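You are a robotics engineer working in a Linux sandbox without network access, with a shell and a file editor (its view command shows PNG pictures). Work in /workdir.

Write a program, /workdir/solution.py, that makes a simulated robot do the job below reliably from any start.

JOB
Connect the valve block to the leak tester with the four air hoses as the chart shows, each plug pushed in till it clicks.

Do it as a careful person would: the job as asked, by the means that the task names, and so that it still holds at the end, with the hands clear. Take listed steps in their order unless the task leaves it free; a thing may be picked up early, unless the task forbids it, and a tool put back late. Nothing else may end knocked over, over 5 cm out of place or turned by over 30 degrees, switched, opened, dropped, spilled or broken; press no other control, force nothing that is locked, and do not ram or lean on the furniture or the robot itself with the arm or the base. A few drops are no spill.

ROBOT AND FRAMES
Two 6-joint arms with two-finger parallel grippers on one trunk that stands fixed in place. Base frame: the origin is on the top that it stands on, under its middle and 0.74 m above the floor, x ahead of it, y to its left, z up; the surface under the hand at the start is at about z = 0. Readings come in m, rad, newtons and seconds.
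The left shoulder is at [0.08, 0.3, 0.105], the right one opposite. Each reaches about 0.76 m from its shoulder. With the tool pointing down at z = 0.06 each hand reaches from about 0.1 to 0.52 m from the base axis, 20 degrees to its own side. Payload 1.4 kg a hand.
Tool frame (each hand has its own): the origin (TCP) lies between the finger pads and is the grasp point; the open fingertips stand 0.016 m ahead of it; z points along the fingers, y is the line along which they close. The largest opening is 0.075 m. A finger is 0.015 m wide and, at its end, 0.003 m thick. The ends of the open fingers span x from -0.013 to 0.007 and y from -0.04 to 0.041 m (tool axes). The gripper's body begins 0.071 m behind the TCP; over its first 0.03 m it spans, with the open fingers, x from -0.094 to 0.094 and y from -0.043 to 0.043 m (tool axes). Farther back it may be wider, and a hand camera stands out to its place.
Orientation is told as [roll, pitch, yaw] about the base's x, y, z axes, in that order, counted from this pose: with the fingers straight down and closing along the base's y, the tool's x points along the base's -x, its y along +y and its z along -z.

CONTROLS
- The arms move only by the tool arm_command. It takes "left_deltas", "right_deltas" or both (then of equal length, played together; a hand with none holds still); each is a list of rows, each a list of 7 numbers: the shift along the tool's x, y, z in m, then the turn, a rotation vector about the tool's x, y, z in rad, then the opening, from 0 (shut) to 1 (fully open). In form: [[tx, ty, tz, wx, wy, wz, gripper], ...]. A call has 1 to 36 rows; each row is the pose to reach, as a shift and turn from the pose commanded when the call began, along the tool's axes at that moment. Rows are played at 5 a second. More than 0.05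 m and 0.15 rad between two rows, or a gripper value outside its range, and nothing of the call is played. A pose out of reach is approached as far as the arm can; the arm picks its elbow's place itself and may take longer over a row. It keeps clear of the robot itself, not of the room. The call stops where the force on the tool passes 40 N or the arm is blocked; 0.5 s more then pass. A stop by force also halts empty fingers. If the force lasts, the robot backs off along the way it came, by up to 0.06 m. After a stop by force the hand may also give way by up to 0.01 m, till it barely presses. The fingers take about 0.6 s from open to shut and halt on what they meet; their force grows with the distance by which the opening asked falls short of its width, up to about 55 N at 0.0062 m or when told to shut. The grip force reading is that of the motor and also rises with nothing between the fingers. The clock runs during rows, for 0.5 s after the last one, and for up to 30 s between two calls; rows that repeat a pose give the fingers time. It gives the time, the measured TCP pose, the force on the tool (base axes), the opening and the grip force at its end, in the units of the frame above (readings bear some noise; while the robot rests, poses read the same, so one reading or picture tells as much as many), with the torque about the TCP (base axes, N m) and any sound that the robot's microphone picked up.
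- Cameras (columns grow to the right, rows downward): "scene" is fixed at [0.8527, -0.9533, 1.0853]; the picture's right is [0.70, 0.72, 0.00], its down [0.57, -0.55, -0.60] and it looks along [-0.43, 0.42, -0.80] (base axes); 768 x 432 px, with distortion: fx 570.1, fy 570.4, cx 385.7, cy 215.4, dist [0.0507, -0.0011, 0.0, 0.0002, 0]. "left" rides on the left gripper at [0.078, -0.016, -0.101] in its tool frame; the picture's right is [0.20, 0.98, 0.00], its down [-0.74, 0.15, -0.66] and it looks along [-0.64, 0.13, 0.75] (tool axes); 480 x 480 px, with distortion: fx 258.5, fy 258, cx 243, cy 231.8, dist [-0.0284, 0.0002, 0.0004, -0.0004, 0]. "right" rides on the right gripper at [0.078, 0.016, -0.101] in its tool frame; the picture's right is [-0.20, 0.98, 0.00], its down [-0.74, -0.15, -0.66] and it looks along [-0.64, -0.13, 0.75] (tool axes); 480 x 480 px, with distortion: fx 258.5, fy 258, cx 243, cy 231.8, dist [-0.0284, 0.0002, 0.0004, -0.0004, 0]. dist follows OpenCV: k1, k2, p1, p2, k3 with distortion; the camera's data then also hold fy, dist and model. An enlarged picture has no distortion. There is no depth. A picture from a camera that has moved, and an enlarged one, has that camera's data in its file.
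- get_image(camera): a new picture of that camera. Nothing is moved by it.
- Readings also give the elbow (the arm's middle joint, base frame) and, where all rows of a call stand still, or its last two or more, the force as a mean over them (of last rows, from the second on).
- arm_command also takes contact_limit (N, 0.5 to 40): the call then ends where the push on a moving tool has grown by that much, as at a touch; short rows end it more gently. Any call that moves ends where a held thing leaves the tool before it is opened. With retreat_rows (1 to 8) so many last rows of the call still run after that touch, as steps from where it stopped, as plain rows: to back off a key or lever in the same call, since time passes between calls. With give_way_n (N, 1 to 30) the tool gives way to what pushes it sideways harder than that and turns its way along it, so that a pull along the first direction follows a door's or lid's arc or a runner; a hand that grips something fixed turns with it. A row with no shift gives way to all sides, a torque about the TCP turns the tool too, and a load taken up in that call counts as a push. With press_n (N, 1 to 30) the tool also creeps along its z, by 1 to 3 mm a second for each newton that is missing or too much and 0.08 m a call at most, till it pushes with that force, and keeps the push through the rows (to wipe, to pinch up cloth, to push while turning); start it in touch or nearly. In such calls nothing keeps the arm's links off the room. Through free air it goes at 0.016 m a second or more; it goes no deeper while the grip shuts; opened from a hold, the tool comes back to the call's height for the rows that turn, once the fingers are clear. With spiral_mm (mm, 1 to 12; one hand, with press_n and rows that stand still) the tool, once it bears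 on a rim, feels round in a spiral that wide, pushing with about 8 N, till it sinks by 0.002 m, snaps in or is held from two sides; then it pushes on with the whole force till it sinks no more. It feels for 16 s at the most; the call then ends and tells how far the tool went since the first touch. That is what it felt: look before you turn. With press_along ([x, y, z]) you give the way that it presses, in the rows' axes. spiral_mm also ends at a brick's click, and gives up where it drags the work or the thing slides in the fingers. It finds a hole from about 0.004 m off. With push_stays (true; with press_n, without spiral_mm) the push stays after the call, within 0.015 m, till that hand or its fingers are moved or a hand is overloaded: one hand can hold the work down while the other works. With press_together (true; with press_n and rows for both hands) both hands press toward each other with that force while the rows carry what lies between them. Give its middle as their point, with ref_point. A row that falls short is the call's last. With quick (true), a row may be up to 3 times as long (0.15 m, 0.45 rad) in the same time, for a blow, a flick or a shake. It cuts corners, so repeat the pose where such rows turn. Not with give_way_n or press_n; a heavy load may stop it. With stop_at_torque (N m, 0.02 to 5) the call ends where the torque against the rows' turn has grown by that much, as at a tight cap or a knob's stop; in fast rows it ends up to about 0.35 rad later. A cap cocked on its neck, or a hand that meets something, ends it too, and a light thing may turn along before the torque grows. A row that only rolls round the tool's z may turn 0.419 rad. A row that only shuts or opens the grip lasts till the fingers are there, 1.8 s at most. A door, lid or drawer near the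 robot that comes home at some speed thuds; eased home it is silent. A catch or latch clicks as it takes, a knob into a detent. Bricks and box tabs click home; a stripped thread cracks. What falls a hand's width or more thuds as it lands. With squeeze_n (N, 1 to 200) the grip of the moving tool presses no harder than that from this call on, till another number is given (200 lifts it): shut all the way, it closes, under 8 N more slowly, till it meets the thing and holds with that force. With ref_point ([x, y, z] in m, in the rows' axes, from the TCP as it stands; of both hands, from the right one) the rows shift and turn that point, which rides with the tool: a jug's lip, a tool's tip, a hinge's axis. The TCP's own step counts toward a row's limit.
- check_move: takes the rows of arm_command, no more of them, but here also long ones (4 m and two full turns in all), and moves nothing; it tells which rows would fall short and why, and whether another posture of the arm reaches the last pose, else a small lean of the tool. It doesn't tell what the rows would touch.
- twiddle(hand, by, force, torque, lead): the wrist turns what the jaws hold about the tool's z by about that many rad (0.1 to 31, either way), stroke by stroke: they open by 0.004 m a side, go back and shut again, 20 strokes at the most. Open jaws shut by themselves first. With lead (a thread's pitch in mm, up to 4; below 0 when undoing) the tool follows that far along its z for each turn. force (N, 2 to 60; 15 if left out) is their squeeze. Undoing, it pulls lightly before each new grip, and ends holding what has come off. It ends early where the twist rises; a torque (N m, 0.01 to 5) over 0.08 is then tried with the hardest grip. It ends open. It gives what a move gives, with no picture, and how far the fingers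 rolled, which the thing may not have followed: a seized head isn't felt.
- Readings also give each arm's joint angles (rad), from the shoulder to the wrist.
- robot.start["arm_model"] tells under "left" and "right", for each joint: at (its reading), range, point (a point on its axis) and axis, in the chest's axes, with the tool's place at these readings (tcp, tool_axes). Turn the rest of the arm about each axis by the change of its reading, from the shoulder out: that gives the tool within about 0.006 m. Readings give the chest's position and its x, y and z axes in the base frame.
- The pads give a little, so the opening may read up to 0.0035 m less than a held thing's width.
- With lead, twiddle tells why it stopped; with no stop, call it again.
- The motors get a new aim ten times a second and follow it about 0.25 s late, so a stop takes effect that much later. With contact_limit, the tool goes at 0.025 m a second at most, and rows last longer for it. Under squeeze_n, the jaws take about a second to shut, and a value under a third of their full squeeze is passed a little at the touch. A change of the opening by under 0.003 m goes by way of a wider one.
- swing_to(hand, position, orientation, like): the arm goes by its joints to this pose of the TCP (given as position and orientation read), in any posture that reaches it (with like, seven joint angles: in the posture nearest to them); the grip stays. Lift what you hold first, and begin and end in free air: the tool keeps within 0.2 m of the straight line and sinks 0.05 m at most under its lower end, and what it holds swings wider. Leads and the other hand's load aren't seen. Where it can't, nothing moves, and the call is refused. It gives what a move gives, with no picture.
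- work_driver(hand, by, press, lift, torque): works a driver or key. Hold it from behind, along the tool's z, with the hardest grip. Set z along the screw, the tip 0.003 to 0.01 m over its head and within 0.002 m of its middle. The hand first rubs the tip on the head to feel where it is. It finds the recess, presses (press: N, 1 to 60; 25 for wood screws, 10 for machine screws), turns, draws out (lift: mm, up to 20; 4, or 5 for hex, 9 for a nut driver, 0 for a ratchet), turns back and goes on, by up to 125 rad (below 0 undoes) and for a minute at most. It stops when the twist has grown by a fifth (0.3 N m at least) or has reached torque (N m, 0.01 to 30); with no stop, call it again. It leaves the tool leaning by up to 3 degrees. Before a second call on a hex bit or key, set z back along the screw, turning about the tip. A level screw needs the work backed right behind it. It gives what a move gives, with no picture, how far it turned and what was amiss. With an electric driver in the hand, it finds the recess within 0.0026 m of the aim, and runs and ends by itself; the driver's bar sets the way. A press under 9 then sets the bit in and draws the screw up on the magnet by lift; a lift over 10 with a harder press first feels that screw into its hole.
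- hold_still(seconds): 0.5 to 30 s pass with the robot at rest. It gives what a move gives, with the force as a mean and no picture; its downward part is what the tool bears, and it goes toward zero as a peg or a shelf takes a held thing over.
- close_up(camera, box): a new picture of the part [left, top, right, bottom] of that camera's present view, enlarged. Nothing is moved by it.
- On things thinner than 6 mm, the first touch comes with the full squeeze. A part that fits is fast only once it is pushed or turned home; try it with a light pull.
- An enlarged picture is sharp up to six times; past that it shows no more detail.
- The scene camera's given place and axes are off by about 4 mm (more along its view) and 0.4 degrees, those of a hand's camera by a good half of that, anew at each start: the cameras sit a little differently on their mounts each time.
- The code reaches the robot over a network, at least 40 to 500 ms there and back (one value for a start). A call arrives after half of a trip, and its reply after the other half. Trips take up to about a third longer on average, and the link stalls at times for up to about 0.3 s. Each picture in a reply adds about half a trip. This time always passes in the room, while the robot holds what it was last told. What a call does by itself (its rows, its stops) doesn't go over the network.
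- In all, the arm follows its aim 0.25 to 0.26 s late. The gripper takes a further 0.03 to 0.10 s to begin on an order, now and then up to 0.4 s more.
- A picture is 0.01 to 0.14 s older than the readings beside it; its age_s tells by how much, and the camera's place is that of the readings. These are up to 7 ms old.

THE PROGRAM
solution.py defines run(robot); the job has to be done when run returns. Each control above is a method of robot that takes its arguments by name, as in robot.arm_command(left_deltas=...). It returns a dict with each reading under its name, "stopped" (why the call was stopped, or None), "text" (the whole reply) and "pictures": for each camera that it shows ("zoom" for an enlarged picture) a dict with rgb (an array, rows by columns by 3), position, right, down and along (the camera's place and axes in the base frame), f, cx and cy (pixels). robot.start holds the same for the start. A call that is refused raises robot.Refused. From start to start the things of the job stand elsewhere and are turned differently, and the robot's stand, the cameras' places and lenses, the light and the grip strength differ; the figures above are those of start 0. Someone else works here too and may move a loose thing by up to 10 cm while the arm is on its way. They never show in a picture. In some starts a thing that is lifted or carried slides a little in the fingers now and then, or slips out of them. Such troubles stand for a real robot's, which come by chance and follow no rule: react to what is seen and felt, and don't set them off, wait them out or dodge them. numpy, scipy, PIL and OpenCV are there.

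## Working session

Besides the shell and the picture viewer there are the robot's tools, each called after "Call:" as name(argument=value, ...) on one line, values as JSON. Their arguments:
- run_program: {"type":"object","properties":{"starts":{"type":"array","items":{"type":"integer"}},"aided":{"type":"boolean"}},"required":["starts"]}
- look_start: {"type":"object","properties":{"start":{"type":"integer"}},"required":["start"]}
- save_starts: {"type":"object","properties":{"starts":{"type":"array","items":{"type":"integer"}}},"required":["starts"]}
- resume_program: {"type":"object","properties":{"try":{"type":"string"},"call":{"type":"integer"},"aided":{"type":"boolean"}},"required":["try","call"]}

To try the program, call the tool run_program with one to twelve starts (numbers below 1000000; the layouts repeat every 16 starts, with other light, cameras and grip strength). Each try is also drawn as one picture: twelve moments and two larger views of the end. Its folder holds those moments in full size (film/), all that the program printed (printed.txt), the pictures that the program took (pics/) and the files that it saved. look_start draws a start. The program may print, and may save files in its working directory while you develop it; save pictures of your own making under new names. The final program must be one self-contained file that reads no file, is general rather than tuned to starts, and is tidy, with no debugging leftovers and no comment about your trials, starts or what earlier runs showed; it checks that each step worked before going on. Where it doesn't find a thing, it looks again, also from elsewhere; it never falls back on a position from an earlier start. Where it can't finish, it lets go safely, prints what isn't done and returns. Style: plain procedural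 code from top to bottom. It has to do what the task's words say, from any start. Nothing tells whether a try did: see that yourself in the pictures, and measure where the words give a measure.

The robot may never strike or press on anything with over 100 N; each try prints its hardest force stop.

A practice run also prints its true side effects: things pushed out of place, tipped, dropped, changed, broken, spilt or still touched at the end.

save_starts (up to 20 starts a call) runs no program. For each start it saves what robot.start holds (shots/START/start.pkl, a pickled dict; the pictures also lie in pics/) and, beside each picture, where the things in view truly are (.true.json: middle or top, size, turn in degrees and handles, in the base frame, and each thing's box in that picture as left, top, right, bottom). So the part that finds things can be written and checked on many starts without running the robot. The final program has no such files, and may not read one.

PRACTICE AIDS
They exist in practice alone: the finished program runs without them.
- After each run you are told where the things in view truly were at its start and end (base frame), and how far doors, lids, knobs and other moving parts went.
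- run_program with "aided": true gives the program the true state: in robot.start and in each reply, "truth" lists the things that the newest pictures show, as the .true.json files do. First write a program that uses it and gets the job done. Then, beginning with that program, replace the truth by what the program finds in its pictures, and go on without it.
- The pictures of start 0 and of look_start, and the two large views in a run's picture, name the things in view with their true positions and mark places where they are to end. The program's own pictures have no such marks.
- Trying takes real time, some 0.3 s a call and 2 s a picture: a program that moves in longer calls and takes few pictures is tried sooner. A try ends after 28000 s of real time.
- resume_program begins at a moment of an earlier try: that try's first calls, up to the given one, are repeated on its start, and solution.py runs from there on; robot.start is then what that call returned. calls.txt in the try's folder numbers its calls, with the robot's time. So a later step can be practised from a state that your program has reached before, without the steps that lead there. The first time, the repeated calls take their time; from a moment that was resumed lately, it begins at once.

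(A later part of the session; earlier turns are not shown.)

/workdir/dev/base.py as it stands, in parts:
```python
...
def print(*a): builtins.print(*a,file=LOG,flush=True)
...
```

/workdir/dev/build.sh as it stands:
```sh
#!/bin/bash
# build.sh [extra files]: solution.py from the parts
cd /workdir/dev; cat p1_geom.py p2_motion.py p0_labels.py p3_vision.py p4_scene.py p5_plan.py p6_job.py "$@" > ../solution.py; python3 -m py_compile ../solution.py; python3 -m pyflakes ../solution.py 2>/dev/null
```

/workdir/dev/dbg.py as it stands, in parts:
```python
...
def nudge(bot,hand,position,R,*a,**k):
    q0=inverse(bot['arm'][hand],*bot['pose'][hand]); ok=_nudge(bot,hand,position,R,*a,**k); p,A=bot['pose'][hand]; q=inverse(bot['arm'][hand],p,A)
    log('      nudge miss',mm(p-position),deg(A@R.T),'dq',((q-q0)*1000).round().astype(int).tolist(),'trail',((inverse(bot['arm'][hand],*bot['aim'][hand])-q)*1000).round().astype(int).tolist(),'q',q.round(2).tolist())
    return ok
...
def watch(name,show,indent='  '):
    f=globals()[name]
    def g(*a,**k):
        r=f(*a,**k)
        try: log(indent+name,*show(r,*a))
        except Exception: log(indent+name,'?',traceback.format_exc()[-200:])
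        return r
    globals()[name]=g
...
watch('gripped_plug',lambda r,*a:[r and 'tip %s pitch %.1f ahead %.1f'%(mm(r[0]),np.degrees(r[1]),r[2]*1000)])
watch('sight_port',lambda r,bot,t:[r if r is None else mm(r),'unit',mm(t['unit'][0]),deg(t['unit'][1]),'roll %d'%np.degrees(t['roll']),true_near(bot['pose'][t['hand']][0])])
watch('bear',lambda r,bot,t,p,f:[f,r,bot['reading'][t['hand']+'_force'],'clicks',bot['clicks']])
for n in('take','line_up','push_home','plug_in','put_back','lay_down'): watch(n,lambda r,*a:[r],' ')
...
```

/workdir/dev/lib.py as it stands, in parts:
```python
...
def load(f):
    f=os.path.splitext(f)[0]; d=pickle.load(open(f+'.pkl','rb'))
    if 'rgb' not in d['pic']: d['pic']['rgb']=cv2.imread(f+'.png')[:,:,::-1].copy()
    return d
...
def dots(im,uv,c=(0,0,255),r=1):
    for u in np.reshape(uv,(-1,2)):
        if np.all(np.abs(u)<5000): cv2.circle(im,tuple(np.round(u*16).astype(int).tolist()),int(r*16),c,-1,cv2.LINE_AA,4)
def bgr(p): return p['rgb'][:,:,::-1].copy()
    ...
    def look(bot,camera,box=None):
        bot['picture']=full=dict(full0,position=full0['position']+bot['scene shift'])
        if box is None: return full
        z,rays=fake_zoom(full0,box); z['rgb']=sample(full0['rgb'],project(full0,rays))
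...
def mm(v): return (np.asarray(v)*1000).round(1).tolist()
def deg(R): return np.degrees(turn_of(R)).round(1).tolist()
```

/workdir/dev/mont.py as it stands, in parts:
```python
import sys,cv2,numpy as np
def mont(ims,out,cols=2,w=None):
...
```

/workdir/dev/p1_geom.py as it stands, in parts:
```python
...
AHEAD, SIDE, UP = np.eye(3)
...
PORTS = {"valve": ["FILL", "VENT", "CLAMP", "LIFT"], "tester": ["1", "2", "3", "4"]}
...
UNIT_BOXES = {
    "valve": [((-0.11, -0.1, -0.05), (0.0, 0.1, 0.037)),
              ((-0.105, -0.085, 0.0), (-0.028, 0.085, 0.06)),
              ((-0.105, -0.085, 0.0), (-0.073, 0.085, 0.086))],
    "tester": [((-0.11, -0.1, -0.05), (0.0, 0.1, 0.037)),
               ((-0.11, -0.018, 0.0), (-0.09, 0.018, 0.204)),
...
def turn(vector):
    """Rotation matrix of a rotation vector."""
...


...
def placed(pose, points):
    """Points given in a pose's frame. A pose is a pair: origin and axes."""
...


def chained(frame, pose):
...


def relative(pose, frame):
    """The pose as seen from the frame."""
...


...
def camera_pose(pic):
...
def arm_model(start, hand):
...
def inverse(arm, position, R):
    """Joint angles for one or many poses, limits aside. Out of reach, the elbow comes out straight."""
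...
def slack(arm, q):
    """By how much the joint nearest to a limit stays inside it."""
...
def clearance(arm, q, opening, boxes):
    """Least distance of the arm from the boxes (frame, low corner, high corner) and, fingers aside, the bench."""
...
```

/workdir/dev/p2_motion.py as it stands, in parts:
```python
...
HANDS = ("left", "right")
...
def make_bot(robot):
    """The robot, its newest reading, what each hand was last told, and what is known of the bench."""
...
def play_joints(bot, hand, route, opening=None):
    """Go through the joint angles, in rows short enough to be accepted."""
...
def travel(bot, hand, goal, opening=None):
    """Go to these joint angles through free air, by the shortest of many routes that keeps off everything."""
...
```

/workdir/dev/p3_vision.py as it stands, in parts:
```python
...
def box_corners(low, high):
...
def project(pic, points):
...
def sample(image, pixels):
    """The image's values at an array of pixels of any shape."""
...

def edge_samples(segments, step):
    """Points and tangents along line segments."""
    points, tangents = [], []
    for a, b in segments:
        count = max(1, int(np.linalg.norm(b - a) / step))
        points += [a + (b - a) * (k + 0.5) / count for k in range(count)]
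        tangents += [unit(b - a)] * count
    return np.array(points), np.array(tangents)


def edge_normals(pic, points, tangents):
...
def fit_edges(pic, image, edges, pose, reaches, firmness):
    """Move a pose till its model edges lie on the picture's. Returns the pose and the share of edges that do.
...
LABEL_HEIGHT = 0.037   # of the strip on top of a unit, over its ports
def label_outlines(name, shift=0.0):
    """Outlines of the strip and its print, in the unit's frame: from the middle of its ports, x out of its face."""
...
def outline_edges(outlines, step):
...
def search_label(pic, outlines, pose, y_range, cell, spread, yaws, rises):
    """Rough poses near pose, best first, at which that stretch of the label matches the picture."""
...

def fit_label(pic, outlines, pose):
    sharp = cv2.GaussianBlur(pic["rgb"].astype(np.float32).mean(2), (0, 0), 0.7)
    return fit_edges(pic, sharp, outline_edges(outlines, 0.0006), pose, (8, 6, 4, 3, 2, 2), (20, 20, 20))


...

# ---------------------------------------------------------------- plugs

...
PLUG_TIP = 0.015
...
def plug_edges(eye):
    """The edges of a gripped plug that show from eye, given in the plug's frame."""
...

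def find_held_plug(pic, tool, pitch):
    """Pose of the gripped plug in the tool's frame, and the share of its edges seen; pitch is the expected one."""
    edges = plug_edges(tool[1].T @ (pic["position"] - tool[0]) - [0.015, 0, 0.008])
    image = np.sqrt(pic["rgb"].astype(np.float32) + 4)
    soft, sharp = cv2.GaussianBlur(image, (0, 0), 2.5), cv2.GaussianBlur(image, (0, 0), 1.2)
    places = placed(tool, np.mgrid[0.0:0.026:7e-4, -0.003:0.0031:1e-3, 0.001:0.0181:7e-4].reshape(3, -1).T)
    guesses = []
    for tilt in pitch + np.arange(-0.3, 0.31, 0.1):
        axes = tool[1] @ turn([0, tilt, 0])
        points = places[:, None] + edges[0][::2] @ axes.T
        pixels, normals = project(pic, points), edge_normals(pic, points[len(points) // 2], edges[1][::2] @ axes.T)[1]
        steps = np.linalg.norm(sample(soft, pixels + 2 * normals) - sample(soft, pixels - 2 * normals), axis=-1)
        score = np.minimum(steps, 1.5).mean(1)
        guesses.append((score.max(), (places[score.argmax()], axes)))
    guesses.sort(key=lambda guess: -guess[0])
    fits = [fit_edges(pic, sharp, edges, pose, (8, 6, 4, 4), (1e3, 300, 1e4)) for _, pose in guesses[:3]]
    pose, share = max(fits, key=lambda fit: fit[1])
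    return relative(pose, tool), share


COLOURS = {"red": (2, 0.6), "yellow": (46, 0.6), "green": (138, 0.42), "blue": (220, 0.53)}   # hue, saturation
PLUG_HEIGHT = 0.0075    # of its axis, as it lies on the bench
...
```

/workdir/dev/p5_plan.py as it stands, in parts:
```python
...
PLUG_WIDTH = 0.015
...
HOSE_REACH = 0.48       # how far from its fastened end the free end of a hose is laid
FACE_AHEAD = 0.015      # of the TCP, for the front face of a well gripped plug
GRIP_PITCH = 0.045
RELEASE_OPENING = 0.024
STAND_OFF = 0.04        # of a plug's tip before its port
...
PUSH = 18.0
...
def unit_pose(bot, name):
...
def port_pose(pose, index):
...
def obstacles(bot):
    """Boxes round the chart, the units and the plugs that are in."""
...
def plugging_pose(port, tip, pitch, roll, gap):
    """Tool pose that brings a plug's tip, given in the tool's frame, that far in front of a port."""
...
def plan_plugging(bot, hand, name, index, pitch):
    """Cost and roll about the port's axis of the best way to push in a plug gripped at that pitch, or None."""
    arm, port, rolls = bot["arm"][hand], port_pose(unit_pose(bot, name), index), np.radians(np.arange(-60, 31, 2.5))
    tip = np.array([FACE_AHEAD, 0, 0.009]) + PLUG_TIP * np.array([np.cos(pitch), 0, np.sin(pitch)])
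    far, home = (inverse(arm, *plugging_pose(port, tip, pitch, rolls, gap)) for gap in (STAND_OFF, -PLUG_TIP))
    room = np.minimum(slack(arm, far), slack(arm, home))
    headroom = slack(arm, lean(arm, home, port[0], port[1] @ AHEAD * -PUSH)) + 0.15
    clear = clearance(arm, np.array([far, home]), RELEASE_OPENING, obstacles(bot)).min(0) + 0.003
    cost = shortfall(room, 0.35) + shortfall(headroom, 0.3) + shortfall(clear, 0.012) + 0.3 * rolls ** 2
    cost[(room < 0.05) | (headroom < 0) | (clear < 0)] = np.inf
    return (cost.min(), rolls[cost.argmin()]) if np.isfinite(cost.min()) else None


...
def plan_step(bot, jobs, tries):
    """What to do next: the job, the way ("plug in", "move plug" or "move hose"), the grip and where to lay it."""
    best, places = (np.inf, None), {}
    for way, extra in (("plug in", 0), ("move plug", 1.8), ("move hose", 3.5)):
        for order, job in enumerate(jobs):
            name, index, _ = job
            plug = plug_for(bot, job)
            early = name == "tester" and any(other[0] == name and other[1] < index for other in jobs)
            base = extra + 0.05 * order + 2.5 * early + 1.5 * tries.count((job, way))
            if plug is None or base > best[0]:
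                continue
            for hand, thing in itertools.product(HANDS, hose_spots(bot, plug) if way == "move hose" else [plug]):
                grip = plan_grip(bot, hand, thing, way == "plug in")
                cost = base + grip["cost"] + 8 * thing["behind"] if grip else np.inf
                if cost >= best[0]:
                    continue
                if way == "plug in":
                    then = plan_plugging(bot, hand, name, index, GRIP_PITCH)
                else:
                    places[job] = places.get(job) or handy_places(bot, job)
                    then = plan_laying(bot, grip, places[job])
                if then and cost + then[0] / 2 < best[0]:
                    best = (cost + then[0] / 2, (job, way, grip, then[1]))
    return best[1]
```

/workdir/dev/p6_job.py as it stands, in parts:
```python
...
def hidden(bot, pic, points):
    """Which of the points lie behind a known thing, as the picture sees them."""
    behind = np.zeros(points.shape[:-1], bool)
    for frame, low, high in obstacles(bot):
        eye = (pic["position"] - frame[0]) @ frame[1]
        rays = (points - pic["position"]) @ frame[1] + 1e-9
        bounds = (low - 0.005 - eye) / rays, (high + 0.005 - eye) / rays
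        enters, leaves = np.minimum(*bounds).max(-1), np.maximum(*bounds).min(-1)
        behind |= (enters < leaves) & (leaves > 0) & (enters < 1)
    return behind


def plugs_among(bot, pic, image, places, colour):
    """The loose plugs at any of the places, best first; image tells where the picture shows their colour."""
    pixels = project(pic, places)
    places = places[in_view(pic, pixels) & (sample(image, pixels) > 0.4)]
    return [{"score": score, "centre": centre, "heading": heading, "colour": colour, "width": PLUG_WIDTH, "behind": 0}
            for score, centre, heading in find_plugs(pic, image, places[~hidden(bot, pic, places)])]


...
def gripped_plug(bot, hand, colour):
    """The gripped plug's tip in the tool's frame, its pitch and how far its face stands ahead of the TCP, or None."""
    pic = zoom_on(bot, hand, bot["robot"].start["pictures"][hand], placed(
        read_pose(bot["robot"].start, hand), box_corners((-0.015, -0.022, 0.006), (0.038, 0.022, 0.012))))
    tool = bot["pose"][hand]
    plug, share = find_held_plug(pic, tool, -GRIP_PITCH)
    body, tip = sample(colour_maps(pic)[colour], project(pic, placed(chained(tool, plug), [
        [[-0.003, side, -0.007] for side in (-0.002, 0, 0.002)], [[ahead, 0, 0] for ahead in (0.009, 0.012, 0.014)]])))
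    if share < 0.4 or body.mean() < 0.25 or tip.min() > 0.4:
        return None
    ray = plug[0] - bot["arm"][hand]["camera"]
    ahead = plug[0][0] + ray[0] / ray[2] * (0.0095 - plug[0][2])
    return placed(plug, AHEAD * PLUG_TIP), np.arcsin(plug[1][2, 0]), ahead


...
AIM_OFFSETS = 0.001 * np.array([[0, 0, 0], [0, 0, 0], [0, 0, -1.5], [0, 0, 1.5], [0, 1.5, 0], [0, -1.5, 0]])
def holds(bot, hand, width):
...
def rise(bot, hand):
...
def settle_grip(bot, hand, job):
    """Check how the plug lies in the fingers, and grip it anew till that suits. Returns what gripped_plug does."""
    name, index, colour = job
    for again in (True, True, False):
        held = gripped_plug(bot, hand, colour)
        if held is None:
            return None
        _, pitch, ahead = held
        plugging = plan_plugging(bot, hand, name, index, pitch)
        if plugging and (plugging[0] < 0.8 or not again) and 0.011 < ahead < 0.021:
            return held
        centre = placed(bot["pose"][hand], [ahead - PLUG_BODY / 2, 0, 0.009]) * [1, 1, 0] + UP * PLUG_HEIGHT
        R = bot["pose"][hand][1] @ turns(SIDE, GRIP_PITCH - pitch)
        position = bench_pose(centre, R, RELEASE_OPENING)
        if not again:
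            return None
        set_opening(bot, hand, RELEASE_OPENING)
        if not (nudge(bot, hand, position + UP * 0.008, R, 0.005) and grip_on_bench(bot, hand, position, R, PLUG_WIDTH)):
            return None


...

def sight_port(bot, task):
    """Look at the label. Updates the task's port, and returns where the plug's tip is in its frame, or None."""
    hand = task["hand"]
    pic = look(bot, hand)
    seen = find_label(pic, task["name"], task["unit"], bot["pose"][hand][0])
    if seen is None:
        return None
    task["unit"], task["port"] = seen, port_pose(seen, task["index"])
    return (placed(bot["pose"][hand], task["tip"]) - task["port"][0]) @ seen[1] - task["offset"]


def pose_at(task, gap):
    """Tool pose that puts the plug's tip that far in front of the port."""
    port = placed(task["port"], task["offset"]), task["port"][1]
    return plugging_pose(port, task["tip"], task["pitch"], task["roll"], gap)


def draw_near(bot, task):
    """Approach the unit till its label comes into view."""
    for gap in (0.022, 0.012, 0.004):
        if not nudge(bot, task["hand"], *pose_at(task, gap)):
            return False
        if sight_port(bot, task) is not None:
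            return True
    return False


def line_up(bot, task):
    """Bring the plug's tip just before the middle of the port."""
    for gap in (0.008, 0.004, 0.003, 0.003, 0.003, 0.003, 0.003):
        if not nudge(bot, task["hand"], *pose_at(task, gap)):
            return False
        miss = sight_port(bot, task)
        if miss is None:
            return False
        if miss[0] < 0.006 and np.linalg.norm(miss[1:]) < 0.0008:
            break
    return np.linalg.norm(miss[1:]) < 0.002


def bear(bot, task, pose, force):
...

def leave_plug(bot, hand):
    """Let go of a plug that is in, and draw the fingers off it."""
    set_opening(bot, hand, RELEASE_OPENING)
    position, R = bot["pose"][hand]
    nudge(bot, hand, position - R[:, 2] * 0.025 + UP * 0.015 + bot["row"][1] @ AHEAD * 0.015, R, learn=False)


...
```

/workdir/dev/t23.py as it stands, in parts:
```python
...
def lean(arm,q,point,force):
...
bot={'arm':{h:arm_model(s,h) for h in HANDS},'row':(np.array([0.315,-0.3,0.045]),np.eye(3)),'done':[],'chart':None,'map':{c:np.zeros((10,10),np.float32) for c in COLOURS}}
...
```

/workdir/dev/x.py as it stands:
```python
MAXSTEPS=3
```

View /workdir/view/a.png

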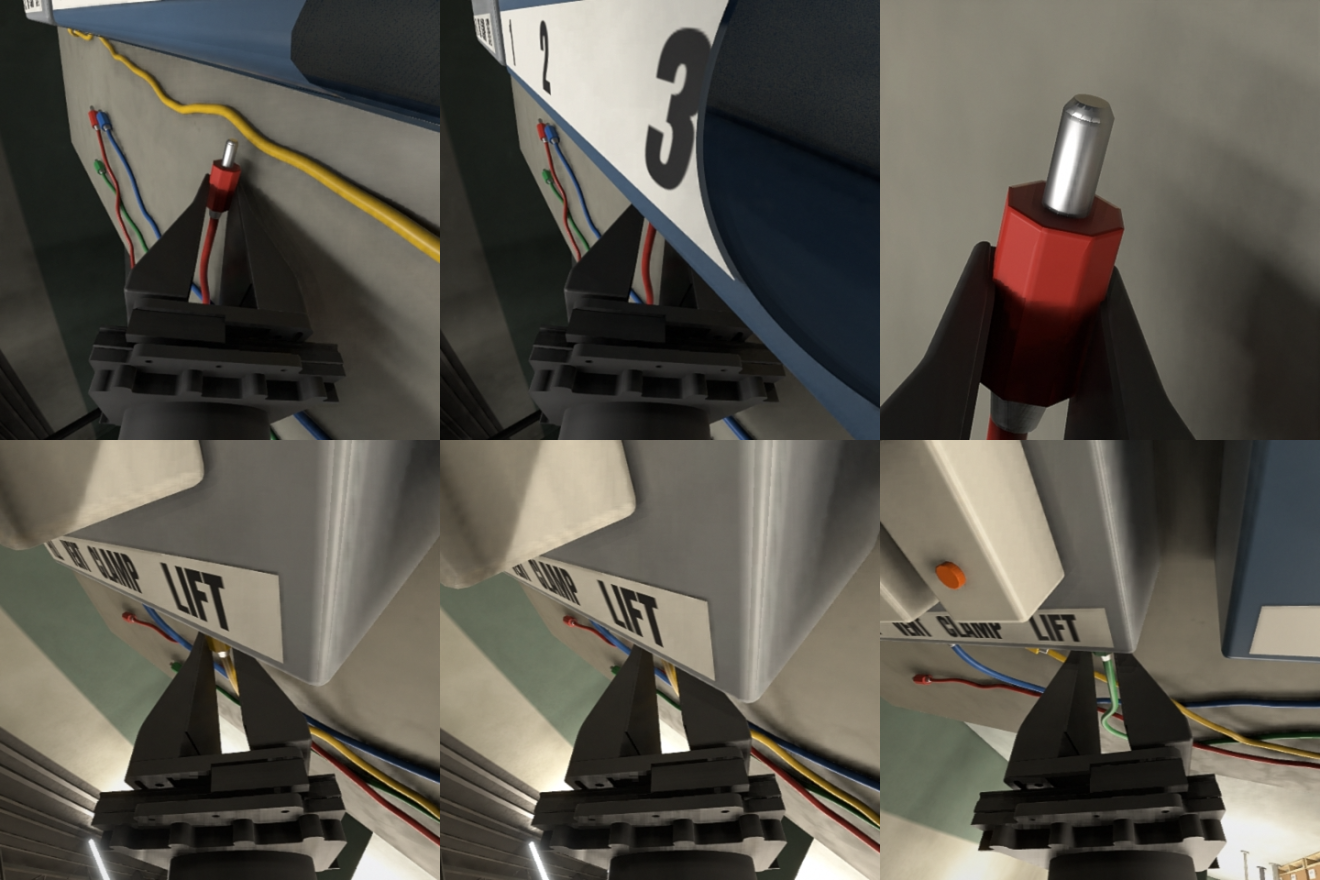

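```bash
cd /workdir/dev; cat t23.py | head -40; cat > t27.py <<'E'
from lib import *
start=pickle.load(open('../shots/0/start.pkl','rb'))
class R: pass
r=R(); r.start=start; bot=make_bot(r); bot['row']=(np.array([0.315,-0.3,0.045]),np.eye(3))
print(bot['arm']['right']['low'].round(2),bot['arm']['right']['high'].round(2))
for pitch in np.radians([0,3,6,9,12]):
  print('pitch',round(np.degrees(pitch)))
  for hand in HANDS:
    out=[]
    for name in PORTS:
      for index in range(4):
        arm, port, rolls = bot["arm"][hand], port_pose(unit_pose(bot, name), index), np.radians(np.arange(-60, 61, 2.5))
        tip = np.array([0.016, 0, 0.009]) + PLUG_TIP * np.array([np.cos(pitch), 0, np.sin(pitch)])
        far, home = (inverse(arm, *plugging_pose(port, tip, pitch, rolls, gap)) for gap in (STAND_OFF, -PLUG_TIP))
        room = np.minimum(slack(arm, far), slack(arm, home))
        headroom = slack(arm, lean(arm, home, port[0], port[1] @ AHEAD * -PUSH)) + 0.15
        clear = clearance(arm, np.array([far, home]), RELEASE_OPENING, obstacles(bot)).min(0) + 0.003
        ok=(room>0.05)&(headroom>0)&(clear>0)
        if ok.any():
            k=np.argmin(np.where(ok,np.abs(rolls),9))
            out.append('%s%d[%d,%d] r%.2f h%.2f c%d'%(name[0],index+1,np.degrees(rolls[ok].min()),np.degrees(rolls[ok].max()),room[k],headroom[k],clear[k]*1000-3))
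    print('  ',hand[0],' | '.join(out))
E
python3 t27.py
```

```text
from lib import *
exec(open('p5_plan.py').read())
def lean(arm,q,point,force):
    _,_,P,A=forward(arm,q); return q+np.cross(A,point-P)@force/np.array([80,80,80,10,10,10.])
MAP_CELL=0.002
s=pickle.load(open('../shots/0/start.pkl','rb')); L=pickle.load(open('layouts.pkl','rb'))
print('pole',at_height(s['pictures']['scene'],[418,85],0))
bot={'arm':{h:arm_model(s,h) for h in HANDS},'row':(np.array([0.315,-0.3,0.045]),np.eye(3)),'done':[],'chart':None,'map':{c:np.zeros((10,10),np.float32) for c in COLOURS}}
for h,n in(('left','tester'),('right','tester'),('right','valve')):
    for k in range(4):
        for done in ([],[(n,j) for j in range(4) if j!=k]):
            bot['done']=done
            print(h,PORTS[n][k],len(done),' '.join('%4.1f@%3d'%(p[0],np.degrees(p[1])) if p else '   -    ' for p in [plan_plugging(bot,h,n,k,np.radians(a)) for a in range(-8,13,2)]))
bot['done']=[]; t=time.time(); nd=0
for i in L:
    ch=L[i]['chart']; bot['chart']=None
    if ch:
        hd=np.radians(ch['yaw']-90); bot['chart']=(np.r_[np.array(ch['centre'][:2])+level(hd)[:2]*0.032,0.115],chart_axes(hd))
    out=[]
    for j,(c,p,hd) in enumerate(L[i]['plugs']):
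        th={'centre':np.r_[p[:2]-level(hd)[:2]*0.004,0.0075],'heading':hd,'width':PLUG_WIDTH,'colour':c}
        h='right' if p[1]<-0.3 else 'left'; d=plan_grip(bot,h,th,True); f=[plan_grip(bot,hh,th,False) for hh in HANDS]
        nd+=d is not None
        out.append('%s(%d,%d) '%(c[0],p[0]*100,p[1]*100)+('D%.1f'%d['cost'] if d else ' '.join('%s%.1f'%(x['hand'][0],x['cost']) for x in f if x) or 'NONE'))
    print(i,' | '.join(out))
print(nd,time.time()-t)
[-2.57 -1.52  0.55 -1.52  0.05 -2.04] [3.   2.04 3.04 1.52 3.09 2.04]
pitch 0
   l t1[-59,-50] r0.16 h0.76 c8 | t2[-59,-40] r0.16 h0.77 c8 | t3[-59,-29] r0.12 h0.60 c8 | t4[-59,-20] r0.07 h0.38 c9
   r v1[-20,14] r0.32 h0.18 c7 | v2[-20,20] r0.36 h0.18 c7 | v3[-52,29] r0.39 h0.18 c7 | v4[-47,35] r0.40 h0.17 c7 | t1[-29,42] r0.40 h0.17 c10 | t2[-20,57] r0.39 h0.18 c9 | t3[-7,59] r0.36 h0.18 c10 | t4[2,59] r0.35 h0.20 c-2
pitch 3
   l t1[-59,-52] r0.12 h0.75 c9 | t2[-59,-42] r0.13 h0.77 c9 | t3[-59,-32] r0.09 h0.62 c9 | t4[-59,-25] r0.18 h0.46 c9
   r v1[-40,10] r0.26 h0.13 c9 | v2[-40,14] r0.30 h0.13 c9 | v3[-52,22] r0.32 h0.13 c9 | v4[-52,35] r0.34 h0.13 c9 | t1[-27,55] r0.34 h0.13 c9 | t2[-14,59] r0.32 h0.13 c9 | t3[-2,59] r0.30 h0.13 c4 | t4[7,59] r0.34 h0.20 c-2
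pitch 6
   l t1[-59,-55] r0.07 h0.73 c9 | t2[-59,-45] r0.08 h0.75 c9 | t3[-59,-37] r0.19 h0.71 c9 | t4[-59,-27] r0.14 h0.46 c9
   r v1[-40,7] r0.19 h0.08 c9 | v2[-40,10] r0.24 h0.09 c9 | v3[-55,14] r0.26 h0.09 c9 | v4[-52,25] r0.28 h0.09 c9 | t1[-25,55] r0.28 h0.09 c9 | t2[-12,59] r0.26 h0.09 c9 | t3[2,59] r0.26 h0.11 c0 | t4[14,59] r0.36 h0.23 c0
pitch 9
   l t1[-59,-59] r0.12 h0.68 c9 | t2[-59,-50] r0.16 h0.75 c9 | t3[-59,-40] r0.13 h0.72 c9 | t4[-59,-29] r0.09 h0.46 c9
   r v1[-42,2] r0.13 h0.03 c9 | v2[-42,5] r0.17 h0.04 c9 | v3[-55,7] r0.20 h0.04 c9 | v4[-52,14] r0.22 h0.04 c9 | t1[-14,52] r0.22 h0.04 c9 | t2[-7,59] r0.20 h0.04 c8 | t3[5,59] r0.21 h0.08 c-2 | t4[20,59] r0.33 h0.22 c-2
pitch 12
   l t2[-59,-52] r0.08 h0.69 c9 | t3[-59,-42] r0.06 h0.72 c9 | t4[-59,-35] r0.15 h0.53 c9
   r v1[-42,-2] r0.09 h0.01 c9 | v2[-42,0] r0.11 h0.00 c9 | v3[-55,0] r0.14 h0.00 c9 | v4[-45,0] r0.15 h0.00 c9 | t1[0,45] r0.15 h0.00 c9 | t2[0,57] r0.14 h0.00 c4 | t3[10,59] r0.18 h0.07 c-1 | t4[27,59] r0.32 h0.24 c-1
```

```bash
cd /workdir/dev; python3 - <<'E'
import re
s=open('p3_vision.py').read()
old=s[s.index('def fit_label('):s.index('# ---------------------------------------------------------------- plugs')]
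new='''def fit_label(pic, outlines, pose, boxes=()):
    """fit_edges for a label, leaving out what the boxes hide and what is seen at a grazing angle."""
    points, tangents = outline_edges(outlines, 0.0006)
    eye = relative(camera_pose(pic), pose)[0]
    shown = eye[2] - LABEL_HEIGHT > 0.35 * np.linalg.norm(points - eye, axis=1)
    for low, high in boxes:
        shown &= ~behind_box(eye, points, np.array(low), np.array(high))
    sharp = cv2.GaussianBlur(pic["rgb"].astype(np.float32).mean(2), (0, 0), 0.7)
    return fit_edges(pic, sharp, (points[shown], tangents[shown]), pose, (8, 6, 4, 3, 2, 2), (20, 20, 20))


def find_label(pic, name, pose, near):
    """Pose of a unit as a hand camera's data make it appear, or None. It is expected at pose, the hand at near."""
    outlines, boxes = label_outlines(name), UNIT_BOXES[name][1:]
    centre = np.clip(((0.6 * near + 0.4 * pic["position"] - pose[0]) @ pose[1])[1], -0.06, 0.06)
    fits = [fit_label(pic, outlines, pose, boxes)]
    for tilt in (0, 0.1, -0.1):
        if max(share for _, share in fits) < 0.8:
            guesses = search_label(pic, outlines, (pose[0], pose[1] @ turn(AHEAD * tilt)),
                                   (max(-0.1, centre - 0.06), min(0.1, centre + 0.06)), 0.0005, 0.04,
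                                   np.arange(-0.15, 0.16, 0.05), np.arange(-0.018, 0.02, 0.006))
            fits += [fit_label(pic, outlines, guess, boxes) for guess in guesses[:3]]
    found, share = max(fits, key=lambda fit: fit[1])
    return found if share > 0.65 else None


'''
s=s.replace(old,new)
s=s.replace('''def edge_samples(segments, step):''','''def behind_box(eye, points, low, high):
    """Which of the points a box hides from the eye."""
    rays = points - eye + 1e-9
    bounds = (low - eye) / rays, (high - eye) / rays
    enters, leaves = np.minimum(*bounds).max(-1), np.maximum(*bounds).min(-1)
    return (enters < leaves) & (leaves > 0) & (enters < 1)


def edge_samples(segments, step):''')
open('p3_vision.py','w').write(s)
s=open('p6_job.py').read()
old=s[s.index('    behind = np.zeros(points.shape[:-1], bool)'):s.index('def plugs_among')]
s=s.replace(old,'''    return np.any([behind_box((pic["position"] - origin) @ axes, (points - origin) @ axes, low - 0.005, high + 0.005)
                   for (origin, axes), low, high in obstacles(bot)], axis=0)


''')
open('p6_job.py','w').write(s)
E
cat > t28.py <<'E'
from lib import *
_fl=fit_label; SH=[]
def fit_label(*a):
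    r=_fl(*a); SH.append(r[1]); return r
run,name=sys.argv[1:3]; pose=None; ims=[]
for n in sys.argv[3:]:
    f=glob.glob('../runs/%s/%03d_[lr].png'%(run,int(n)))
    if not f: pose=None; continue
    d=load(f[0]); pic=d['pic']; h='right' if f[0].endswith('r.png') else 'left'; tool=chained(camera_pose(pic),d['mount'][h])
    if pose is None: pose=unit_pose(d,name); pose=(pose[0]+UP*0.01,pose[1])
    SH.clear(); t=time.time(); r=find_label(pic,name,pose,tool[0])
    print(n,r and (mm(r[0]),deg(r[1])),'%.2f n%d %.1fs'%(max(SH),len(SH),time.time()-t))
    pose=r or pose
    im=bgr(pic); dots(im,project(pic,placed(pose,outline_edges(label_outlines(name),0.001)[0])),(255,0,255),0.6); ims.append(im[:300])
mont(ims[-6:],'../view/a.png',3,440)
E
python3 t28.py 013_start33 valve $(seq 29 49) 56 $(seq 57 64); python3 t28.py 013_start32 tester 13 14 15
```

```text
Traceback (most recent call last):
  File "/workdir/dev/t28.py", line 12, in <module>
    print(n,r and (mm(r[0]),deg(r[1])),'%.2f n%d %.1fs'%(max(SH),len(SH),time.time()-t))
                                                         ~~~^^^^
ValueError: max() iterable argument is empty
Traceback (most recent call last):
  File "/workdir/dev/t28.py", line 12, in <module>
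    print(n,r and (mm(r[0]),deg(r[1])),'%.2f n%d %.1fs'%(max(SH),len(SH),time.time()-t))
                                                         ~~~^^^^
ValueError: max() iterable argument is empty
```

```bash
cd /workdir/dev; sed -i 's/^run,name=/import lib; lib.fit_label=fit_label\nrun,name=/' t28.py; python3 t28.py 013_start32 tester 13 14 15;  python3 t28.py 013_start33 valve $(seq 29 49) 56 $(seq 57 64)
```

```text
13 None 0.51 n10 4.0s
14 None 0.53 n10 3.8s
15 ([307.6, -202.8, 65.8], [4.0, -0.6, 10.4]) 0.75 n10 3.8s
29 ([321.8, -415.4, 55.7], [-2.7, 1.0, 2.2]) 0.99 n4 1.3s
30 ([322.7, -415.2, 56.4], [-2.9, 0.8, 2.4]) 0.98 n1 0.0s
31 ([322.0, -414.9, 56.4], [-2.8, 1.0, 2.4]) 0.98 n1 0.0s
33 ([321.9, -415.0, 56.4], [-2.7, 1.0, 2.2]) 0.98 n1 0.0s
34 ([321.4, -416.4, 56.0], [-2.8, 0.8, 2.0]) 0.98 n1 0.0s
36 ([320.3, -416.5, 56.7], [-2.6, 1.3, 1.8]) 0.98 n1 0.0s
37 ([321.5, -416.8, 56.0], [-2.8, 1.0, 2.1]) 0.99 n1 0.0s
38 ([321.2, -416.9, 56.1], [-2.8, 1.0, 2.1]) 0.99 n1 0.0s
40 ([322.1, -415.2, 56.2], [-2.7, 0.9, 2.2]) 0.98 n1 0.0s
41 ([322.6, -414.9, 55.9], [-2.8, 0.7, 2.3]) 0.99 n1 0.0s
43 ([321.2, -415.2, 56.7], [-2.7, 1.1, 2.1]) 0.98 n1 0.1s
44 ([322.4, -414.9, 56.0], [-2.7, 0.9, 2.3]) 0.98 n1 0.0s
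45 ([322.6, -414.8, 55.9], [-2.8, 0.9, 2.5]) 0.99 n1 0.0s
47 ([321.1, -416.9, 56.6], [-2.8, 1.0, 1.9]) 0.98 n1 0.0s
48 ([321.6, -416.6, 55.9], [-2.8, 0.9, 2.1]) 0.99 n1 0.0s
49 ([321.6, -416.4, 55.6], [-2.8, 0.8, 2.0]) 0.99 n1 0.1s
57 ([322.1, -419.1, 53.2], [-2.9, 0.3, 2.4]) 0.98 n1 0.1s
58 ([323.0, -418.8, 53.8], [-3.1, 0.5, 2.4]) 0.96 n1 0.1s
59 ([321.4, -420.2, 53.8], [-3.0, 0.3, 2.0]) 0.94 n1 0.1s
60 ([321.2, -420.6, 53.8], [-3.0, 0.4, 2.0]) 0.95 n1 0.0s
61 ([319.7, -420.1, 53.3], [-3.0, 0.5, 1.9]) 0.96 n1 0.0s
62 ([318.7, -419.9, 53.2], [-3.0, 0.7, 1.9]) 0.96 n1 0.0s
63 ([318.5, -419.7, 52.6], [-2.8, 0.8, 2.1]) 0.98 n1 0.1s
64 ([322.2, -419.4, 52.8], [-3.0, -0.0, 2.1]) 0.96 n1 0.1s
```

```bash
cd /workdir/dev; python3 - <<'E'
s=open('p3_vision.py').read()
s=s.replace("if max(share for _, share in fits) < 0.8:","if max(share for _, share in fits) < 0.88:").replace("return found if share > 0.65 else None","return found if share > 0.8 else None")
old=s[s.index('def find_held_plug('):s.index('COLOURS = {')]
new='''def find_held_plug(pic, tool, pitch):
    """Pose of the gripped plug in the tool's frame, and the share of its edges seen; pitch is the expected one."""
    image = np.sqrt(pic["rgb"].astype(np.float32) + 4)
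    soft, sharp = cv2.GaussianBlur(image, (0, 0), 2.5), cv2.GaussianBlur(image, (0, 0), 1.2)
    places = placed(tool, np.mgrid[0.004:0.026:7e-4, -0.003:0.0031:1e-3, 0.001:0.0181:7e-4].reshape(3, -1).T)
    guesses = []
    for tilt, spin in itertools.product(pitch + np.arange(-0.3, 0.31, 0.1), (-0.26, 0, 0.26)):
        axes = tool[1] @ turn([0, tilt, 0]) @ turn([spin, 0, 0])
        edges = plug_edges((pic["position"] - placed(tool, [0.015, 0, 0.008])) @ axes)
        points = places[:, None] + edges[0][::3] @ axes.T
        pixels, normals = project(pic, points), edge_normals(pic, points[len(points) // 2], edges[1][::3] @ axes.T)[1]
        steps = np.linalg.norm(sample(soft, pixels + 2 * normals) - sample(soft, pixels - 2 * normals), axis=-1)
        score = np.minimum(steps, 1.5).mean(1)
        guesses.append((score.max(), edges, (places[score.argmax()], axes)))
    guesses.sort(key=lambda guess: -guess[0])
    fits = [fit_edges(pic, sharp, edges, pose, (8, 6, 4, 4), (300, 300, 1e4)) for _, edges, pose in guesses[:6]]
    pose, share = max(fits, key=lambda fit: fit[1])
    return relative(pose, tool), share


'''
s=s.replace(old,new)
open('p3_vision.py','w').write(s)
E
cat > t26.py <<'E'
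from lib import *
ims=[]
for f in sys.argv[1:]:
    d=load('../runs/'+f); pic=d['pic']; h='right' if 'rz' in f else 'left'; t=time.time()
    tool=chained(camera_pose(pic),d['mount'][h]); plug,share=find_held_plug(pic,tool,-GRIP_PITCH)
    P=chained(tool,plug); edges=plug_edges((pic['position']-P[0])@P[1])
    im=(np.sqrt(bgr(pic)/255)*255).astype(np.uint8); dots(im,project(pic,placed(P,edges[0])),(255,0,255),1.2); ims.append(im[60:480,100:400])
    print(f,mm(placed(plug,AHEAD*PLUG_TIP)),deg(plug[1]),round(share,2),'%.1fs'%(time.time()-t))
mont(ims[-8:],'../view/a.png',4,300)
E
cd ../runs; L=$(ls 013_start3*/*_[lr]z.png); cd ../dev; python3 t26.py $L
```

```text
013_start32/011_lz.png [31.1, -2.2, 12.3] [3.0, -5.3, 0.6] 0.67 1.4s
013_start32/012_lz.png [31.3, -2.1, 12.5] [-4.8, -6.2, 0.2] 0.74 1.3s
013_start32/021_rz.png [32.3, 2.5, 4.9] [-1.9, -2.2, 0.4] 0.7 1.3s
013_start32/022_rz.png [31.4, 1.9, 5.5] [-0.1, -1.6, -0.2] 0.75 1.3s
013_start32/037_rz.png [30.8, 1.7, 5.1] [-0.7, -2.6, -1.0] 0.73 1.3s
013_start32/038_rz.png [30.0, 1.7, 5.6] [0.3, -1.7, -0.6] 0.72 1.3s
013_start33/011_rz.png [33.2, -1.8, 13.6] [-2.7, -0.5, 0.2] 0.78 1.4s
013_start33/012_rz.png [33.6, -2.0, 12.9] [2.1, -0.1, -0.2] 0.81 1.3s
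013_start33/027_rz.png [34.2, -0.8, 5.0] [-0.7, 2.7, 1.2] 0.76 1.3s
013_start33/028_rz.png [33.6, -1.6, 7.0] [0.4, 0.4, 0.5] 0.87 1.3s
013_start33/032_rz.png [33.7, -1.5, 6.2] [0.4, 1.8, 0.6] 0.86 1.3s
013_start33/035_rz.png [33.6, -1.7, 7.1] [0.2, 0.4, 0.3] 0.81 1.3s
013_start33/039_rz.png [33.6, -1.7, 7.1] [0.3, 0.5, 0.3] 0.87 1.3s
013_start33/042_rz.png [33.6, -1.7, 7.1] [0.2, 0.4, 0.2] 0.87 1.3s
013_start33/046_rz.png [33.6, -1.8, 7.1] [0.3, 0.4, 0.2] 0.9 1.3s
013_start33/055_rz.png [26.9, -2.1, 11.1] [-19.8, 0.5, -0.8] 0.66 1.3s
013_start33/056_rz.png [27.2, -2.1, 10.7] [-16.3, 0.5, -0.7] 0.7 0.9s
013_start33/065_rz.png [26.7, -1.6, 2.4] [0.4, 3.7, 0.6] 0.57 0.9s
```

```bash
cd /workdir/dev; python3 - <<'E'
s=open('p5_plan.py').read()
s=s.replace("FACE_AHEAD = 0.015 ","FACE_AHEAD = 0.016 ").replace("GRIP_PITCH = 0.045","GRIP_PITCH = 0.06")
s=s.replace("np.radians(np.arange(-60, 31, 2.5))","np.radians(np.arange(-40, 31, 2.5))").replace("+ 0.3 * rolls ** 2","+ rolls ** 2")
open('p5_plan.py','w').write(s)
s=open('p6_job.py').read()
old=s[s.index('def sight_port('):s.index('def leave_plug(')]
new='''def sight_port(bot, task):
    """Bring the task's port up to date from the unit's label. Returns whether that was seen."""
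    pic = look(bot, task["hand"])
    seen = find_label(pic, task["name"], task["unit"], bot["pose"][task["hand"]][0])
    if seen:
        task["unit"], task["port"] = seen, port_pose(seen, task["index"])
    return bool(seen)


def tip_place(bot, task):
    """Where the plug's tip is, from the point that is aimed at and along the port's axes."""
    return (placed(bot["pose"][task["hand"]], task["tip"]) - task["port"][0]) @ task["port"][1] - task["offset"]


def pose_at(task, gap):
    """Tool pose that puts the plug's tip that far in front of the port."""
    port = placed(task["port"], task["offset"]), task["port"][1]
    return plugging_pose(port, task["tip"], task["pitch"], task["roll"], gap)


def draw_near(bot, task):
    """Approach the unit till its label comes into view."""
    return any(nudge(bot, task["hand"], *pose_at(task, gap)) and sight_port(bot, task) for gap in (0.022, 0.012, 0.004))


def line_up(bot, task):
    """Bring the plug's tip just before the middle of the port."""
    for gap in (0.008, 0.004, 0.003, 0.003, 0.003, 0.003, 0.003):
        if not nudge(bot, task["hand"], *pose_at(task, gap)):
            return False
        sight_port(bot, task)
        miss = tip_place(bot, task)
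        if miss[0] < 0.006 and np.linalg.norm(miss[1:]) < 0.0008:
            break
    return np.linalg.norm(miss[1:]) < 0.002


def bear(bot, task, pose, force):
    """Rest at the pose and push along the port's axis with that force; below zero it pulls. Returns the tip's gap."""
    arm, (point, axes) = bot["arm"][task["hand"]], task["port"]
    play_joints(bot, task["hand"], [lean(arm, inverse(arm, *pose), point, axes @ AHEAD * -force)] * 2)
    sight_port(bot, task)
    return tip_place(bot, task)[0]


def push_home(bot, task):
    """Push the plug in till it clicks, and try it with a light pull. Returns whether it is fast."""
    hand, clicks = task["hand"], bot["clicks"]
    if not nudge(bot, hand, *pose_at(task, -0.003), 0.004, learn=False):
        return False
    for force in (4, 8, 12, 16, 20, 24, 28):
        gap = bear(bot, task, pose_at(task, -PLUG_TIP), force)
        if bot["clicks"] > clicks or (force >= 16 and gap > -0.005) or not holds(bot, hand, PLUG_WIDTH):
            break
    gap = bear(bot, task, bot["pose"][hand], 0)
    if bot["clicks"] == clicks and gap > 0.003 - PLUG_TIP:
        return False
    home = bot["pose"][hand]
    if bear(bot, task, home, -6 if bot["clicks"] > clicks else -12) > gap + 0.004:
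        return False
    bear(bot, task, home, 0)
    return True


def back_off(bot, task):
    """Draw the plug straight out of the port and clear of it."""
    gap = tip_place(bot, task)[0]
    for force in (-4, -8, -12, -16):
        if gap < 0:
            gap = bear(bot, task, pose_at(task, gap + 0.005), force)
    nudge(bot, task["hand"], *pose_at(task, 0.032), learn=False)


def plug_in(bot, hand, job, held):
    """Carry the gripped plug to its port and push it in. Returns whether it is fast there."""
    name, index, colour = job
    roll = plan_plugging(bot, hand, name, index, held[1])[1]
    origin, axes = unit_pose(bot, name)
    expected = origin + UP * (0.007 + 0.025 * np.sin(roll) ** 2), axes      # the hand hangs lower than it reads
    task = {"hand": hand, "name": name, "index": index, "unit": expected, "port": port_pose(expected, index),
            "tip": held[0], "pitch": held[1], "roll": roll, "offset": np.zeros(3)}
    position, R = pose_at(task, STAND_OFF)
    if not (rise(bot, hand) and travel(bot, hand, inverse(bot["arm"][hand], position + UP * 0.01, R))):
        return False
    for task["offset"] in AIM_OFFSETS:
        held = holds(bot, hand, PLUG_WIDTH) and gripped_plug(bot, hand, colour)
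        plugging = held and 0.009 < held[2] < 0.026 and plan_plugging(bot, hand, name, index, held[1])
        if not plugging:
            return False
        task.update(tip=held[0], pitch=held[1], roll=plugging[1])
        found = draw_near(bot, task)
        if found and line_up(bot, task) and push_home(bot, task):
            return True
        back_off(bot, task)
        if not found:
            break
    return False


'''
s=s.replace(old,new)
s=s.replace("box_corners((-0.015, -0.022, 0.006), (0.038, 0.022, 0.012))","box_corners((-0.018, -0.022, 0.003), (0.038, 0.022, 0.012))")
s=s.replace("0.011 < ahead < 0.021","0.011 < ahead < 0.023")
open('p6_job.py','w').write(s)
s=open('dbg.py').read()
s=s.replace("[r if r is None else mm(r),'unit'","[r,mm(tip_place(bot,t)),'unit'").replace("lambda r,bot,t,p,f:[f,r,","lambda r,bot,t,p,f:[f,mm(r),")
s=s.replace("watch('bear'","watch('find_label',lambda r,*a:['%.2f n%d'%(max(SH),len(SH)),SH.clear() or ''],'    ')\nSH=[]\n_fl=fit_label\ndef fit_label(*a):\n    r=_fl(*a)\n    if len(a)>3: SH.append(r[1])\n    return r\nwatch('bear'")
open('dbg.py','w').write(s)
E
cat > t27.py <<'E'
from lib import *
s=pickle.load(open('../shots/0/start.pkl','rb'))
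bot={'arm':{h:arm_model(s,h) for h in HANDS},'row':(np.array([0.315,-0.3,0.045]),np.eye(3)),'done':[],'chart':None}
print('pitch         ',' '.join('%8d'%a for a in range(-8,13,2)))
for h,n in(('left','tester'),('right','tester'),('right','valve')):
    for k in range(4):
        for done in ([],[(n,j) for j in range(4) if j!=k]):
            bot['done']=done
            print('%5s %5s'%(h,PORTS[n][k]),len(done),' '.join('%4.1f@%3d'%(p[0],np.degrees(p[1])) if p else '   -    ' for p in [plan_plugging(bot,h,n,k,np.radians(a)) for a in range(-8,13,2)]))
E
python3 t27.py
```

```text
pitch                -8       -6       -4       -2        0        2        4        6        8       10       12
 left     1 0    -        -        -        -        -        -        -        -        -        -        -    
 left     1 3    -        -        -        -        -        -        -        -        -        -        -    
 left     2 0  1.3@-40  0.9@-40  0.7@-40  0.6@-40  0.8@-40    -        -        -        -        -        -    
 left     2 3  1.3@-40  1.0@-37  1.0@-37  1.2@-40  1.4@-40    -        -        -        -        -        -    
 left     3 0  0.6@-27  0.5@-29  0.4@-29  0.3@-32  0.4@-35  0.4@-35  0.5@-37  0.5@-40  0.7@-40  1.2@-40    -    
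 left     3 3  0.6@-27  0.5@-29  0.4@-29  0.5@-29  0.6@-32  0.7@-35  0.9@-37  1.1@-37  1.5@-40  2.1@-40    -    
 left     4 0  0.2@-17  0.2@-20  0.2@-22  0.2@-22  0.2@-25  0.2@-27  0.3@-29  0.3@-32  0.4@-35  0.4@-37  0.5@-40
 left     4 3  0.2@-17  0.2@-20  0.2@-22  0.2@-22  0.2@-25  0.2@-27  0.3@-29  0.3@-32  0.4@-35  0.4@-37  0.5@-40
right     1 0  0.1@  0  0.0@  2  0.0@  5  0.1@  7  0.2@  7  0.2@ 10  0.3@ 10  0.5@ 12  0.6@ 12  0.9@ 12  1.1@ 12
right     1 3  0.1@  0  0.0@  2  0.0@  5  0.1@  7  0.2@  7  0.2@ 10  0.3@ 10  0.5@ 12  0.6@ 12  0.9@ 12  1.1@ 12
right     2 0  0.4@ 17  0.2@ 14  0.1@ 14  0.1@ 12  0.1@ 12  0.1@ 14  0.2@ 17  0.3@ 20  0.4@ 22  0.6@ 22  0.8@ 25
right     2 3  0.4@ 17  0.2@ 14  0.1@ 14  0.1@ 12  0.1@ 12  0.1@ 14  0.2@ 17  0.3@ 20  0.4@ 20  0.6@ 22  0.8@ 22
right     3 0  0.1@  0  0.0@  0  0.0@  2  0.0@  5  0.1@ 10  0.1@ 12  0.1@ 17  0.2@ 20  0.2@ 22  0.3@ 25  0.5@ 29
right     3 3  0.1@  0  0.0@  0  0.0@  2  0.0@  5  0.1@ 10  0.1@ 12  0.1@ 17  0.2@ 20  0.2@ 22  0.4@ 22  0.5@ 22
right     4 0  0.1@  0  0.0@  2  0.0@  5  0.0@  7  0.0@ 10  0.1@ 14  0.1@ 17  0.2@ 22  0.2@ 27  0.4@ 29  0.7@ 29
right     4 3  0.1@  0  0.0@  2  0.0@  5  0.0@  7  0.0@ 10  0.1@ 14  0.1@ 17  0.2@ 22  0.3@ 25  0.4@ 29  0.7@ 29
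right  FILL 0  2.4@ 25  0.8@  5  0.5@  2  0.3@  0  0.1@ -5  0.1@-10  0.1@-14  0.1@-17  0.2@-20  0.2@-22  0.3@-27
right  FILL 3  2.4@ 25  0.8@  5  0.5@  2  0.3@  0  0.1@ -5  0.1@-10  0.1@-14  0.1@-17  0.2@-20  0.2@-22  0.3@-25
right  VENT 0    -      0.8@  5  0.5@  2  0.3@  0  0.2@ -2  0.1@-10  0.1@-14  0.2@-20  0.2@-22  0.3@-25  0.5@-29
right  VENT 3    -      0.8@  5  0.5@  2  0.3@  0  0.2@ -2  0.1@-10  0.1@-14  0.2@-20  0.2@-22  0.4@-22  0.5@-25
right CLAMP 0    -      0.7@  7  0.5@  5  0.3@  2  0.2@ -2  0.2@ -7  0.2@-14  0.3@-20  0.4@-22  0.6@-22  0.8@-25
right CLAMP 3    -      0.7@  7  0.5@  5  0.3@  2  0.2@ -2  0.2@ -7  0.2@-14  0.3@-20  0.4@-20  0.6@-22  0.8@-22
right  LIFT 0  0.1@-14  0.1@-14  0.1@-12  0.1@-12  0.2@-10  0.2@-10  0.3@-10  0.5@-12  0.6@-12  0.9@-12  1.1@-12
right  LIFT 3  0.1@-14  0.1@-14  0.1@-12  0.1@-12  0.2@-10  0.2@-10  0.3@-10  0.5@-12  0.6@-12  0.9@-12  1.1@-12
```

```bash
cd /workdir/dev; python3 - <<'E'
s=open('p5_plan.py').read()
s=s.replace('''            early = name == "tester" and any(other[0] == name and other[1] < index for other in jobs)
''','').replace(" + 2.5 * early","").replace("np.arange(-40, 31, 2.5)","np.arange(-37.5, 31, 2.5)")
open('p5_plan.py','w').write(s)
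E
echo 'MAXSTEPS=15' > x.py; ./build.sh dbg.py x.py; nproc; free -g | head -2; df -h /workdir | tail -1
```

```text
2
               total        used        free      shared  buff/cache   available
Mem:               3           0           3           0           0           3
/dev/vda        252G  1.9G   80G   3% /
```

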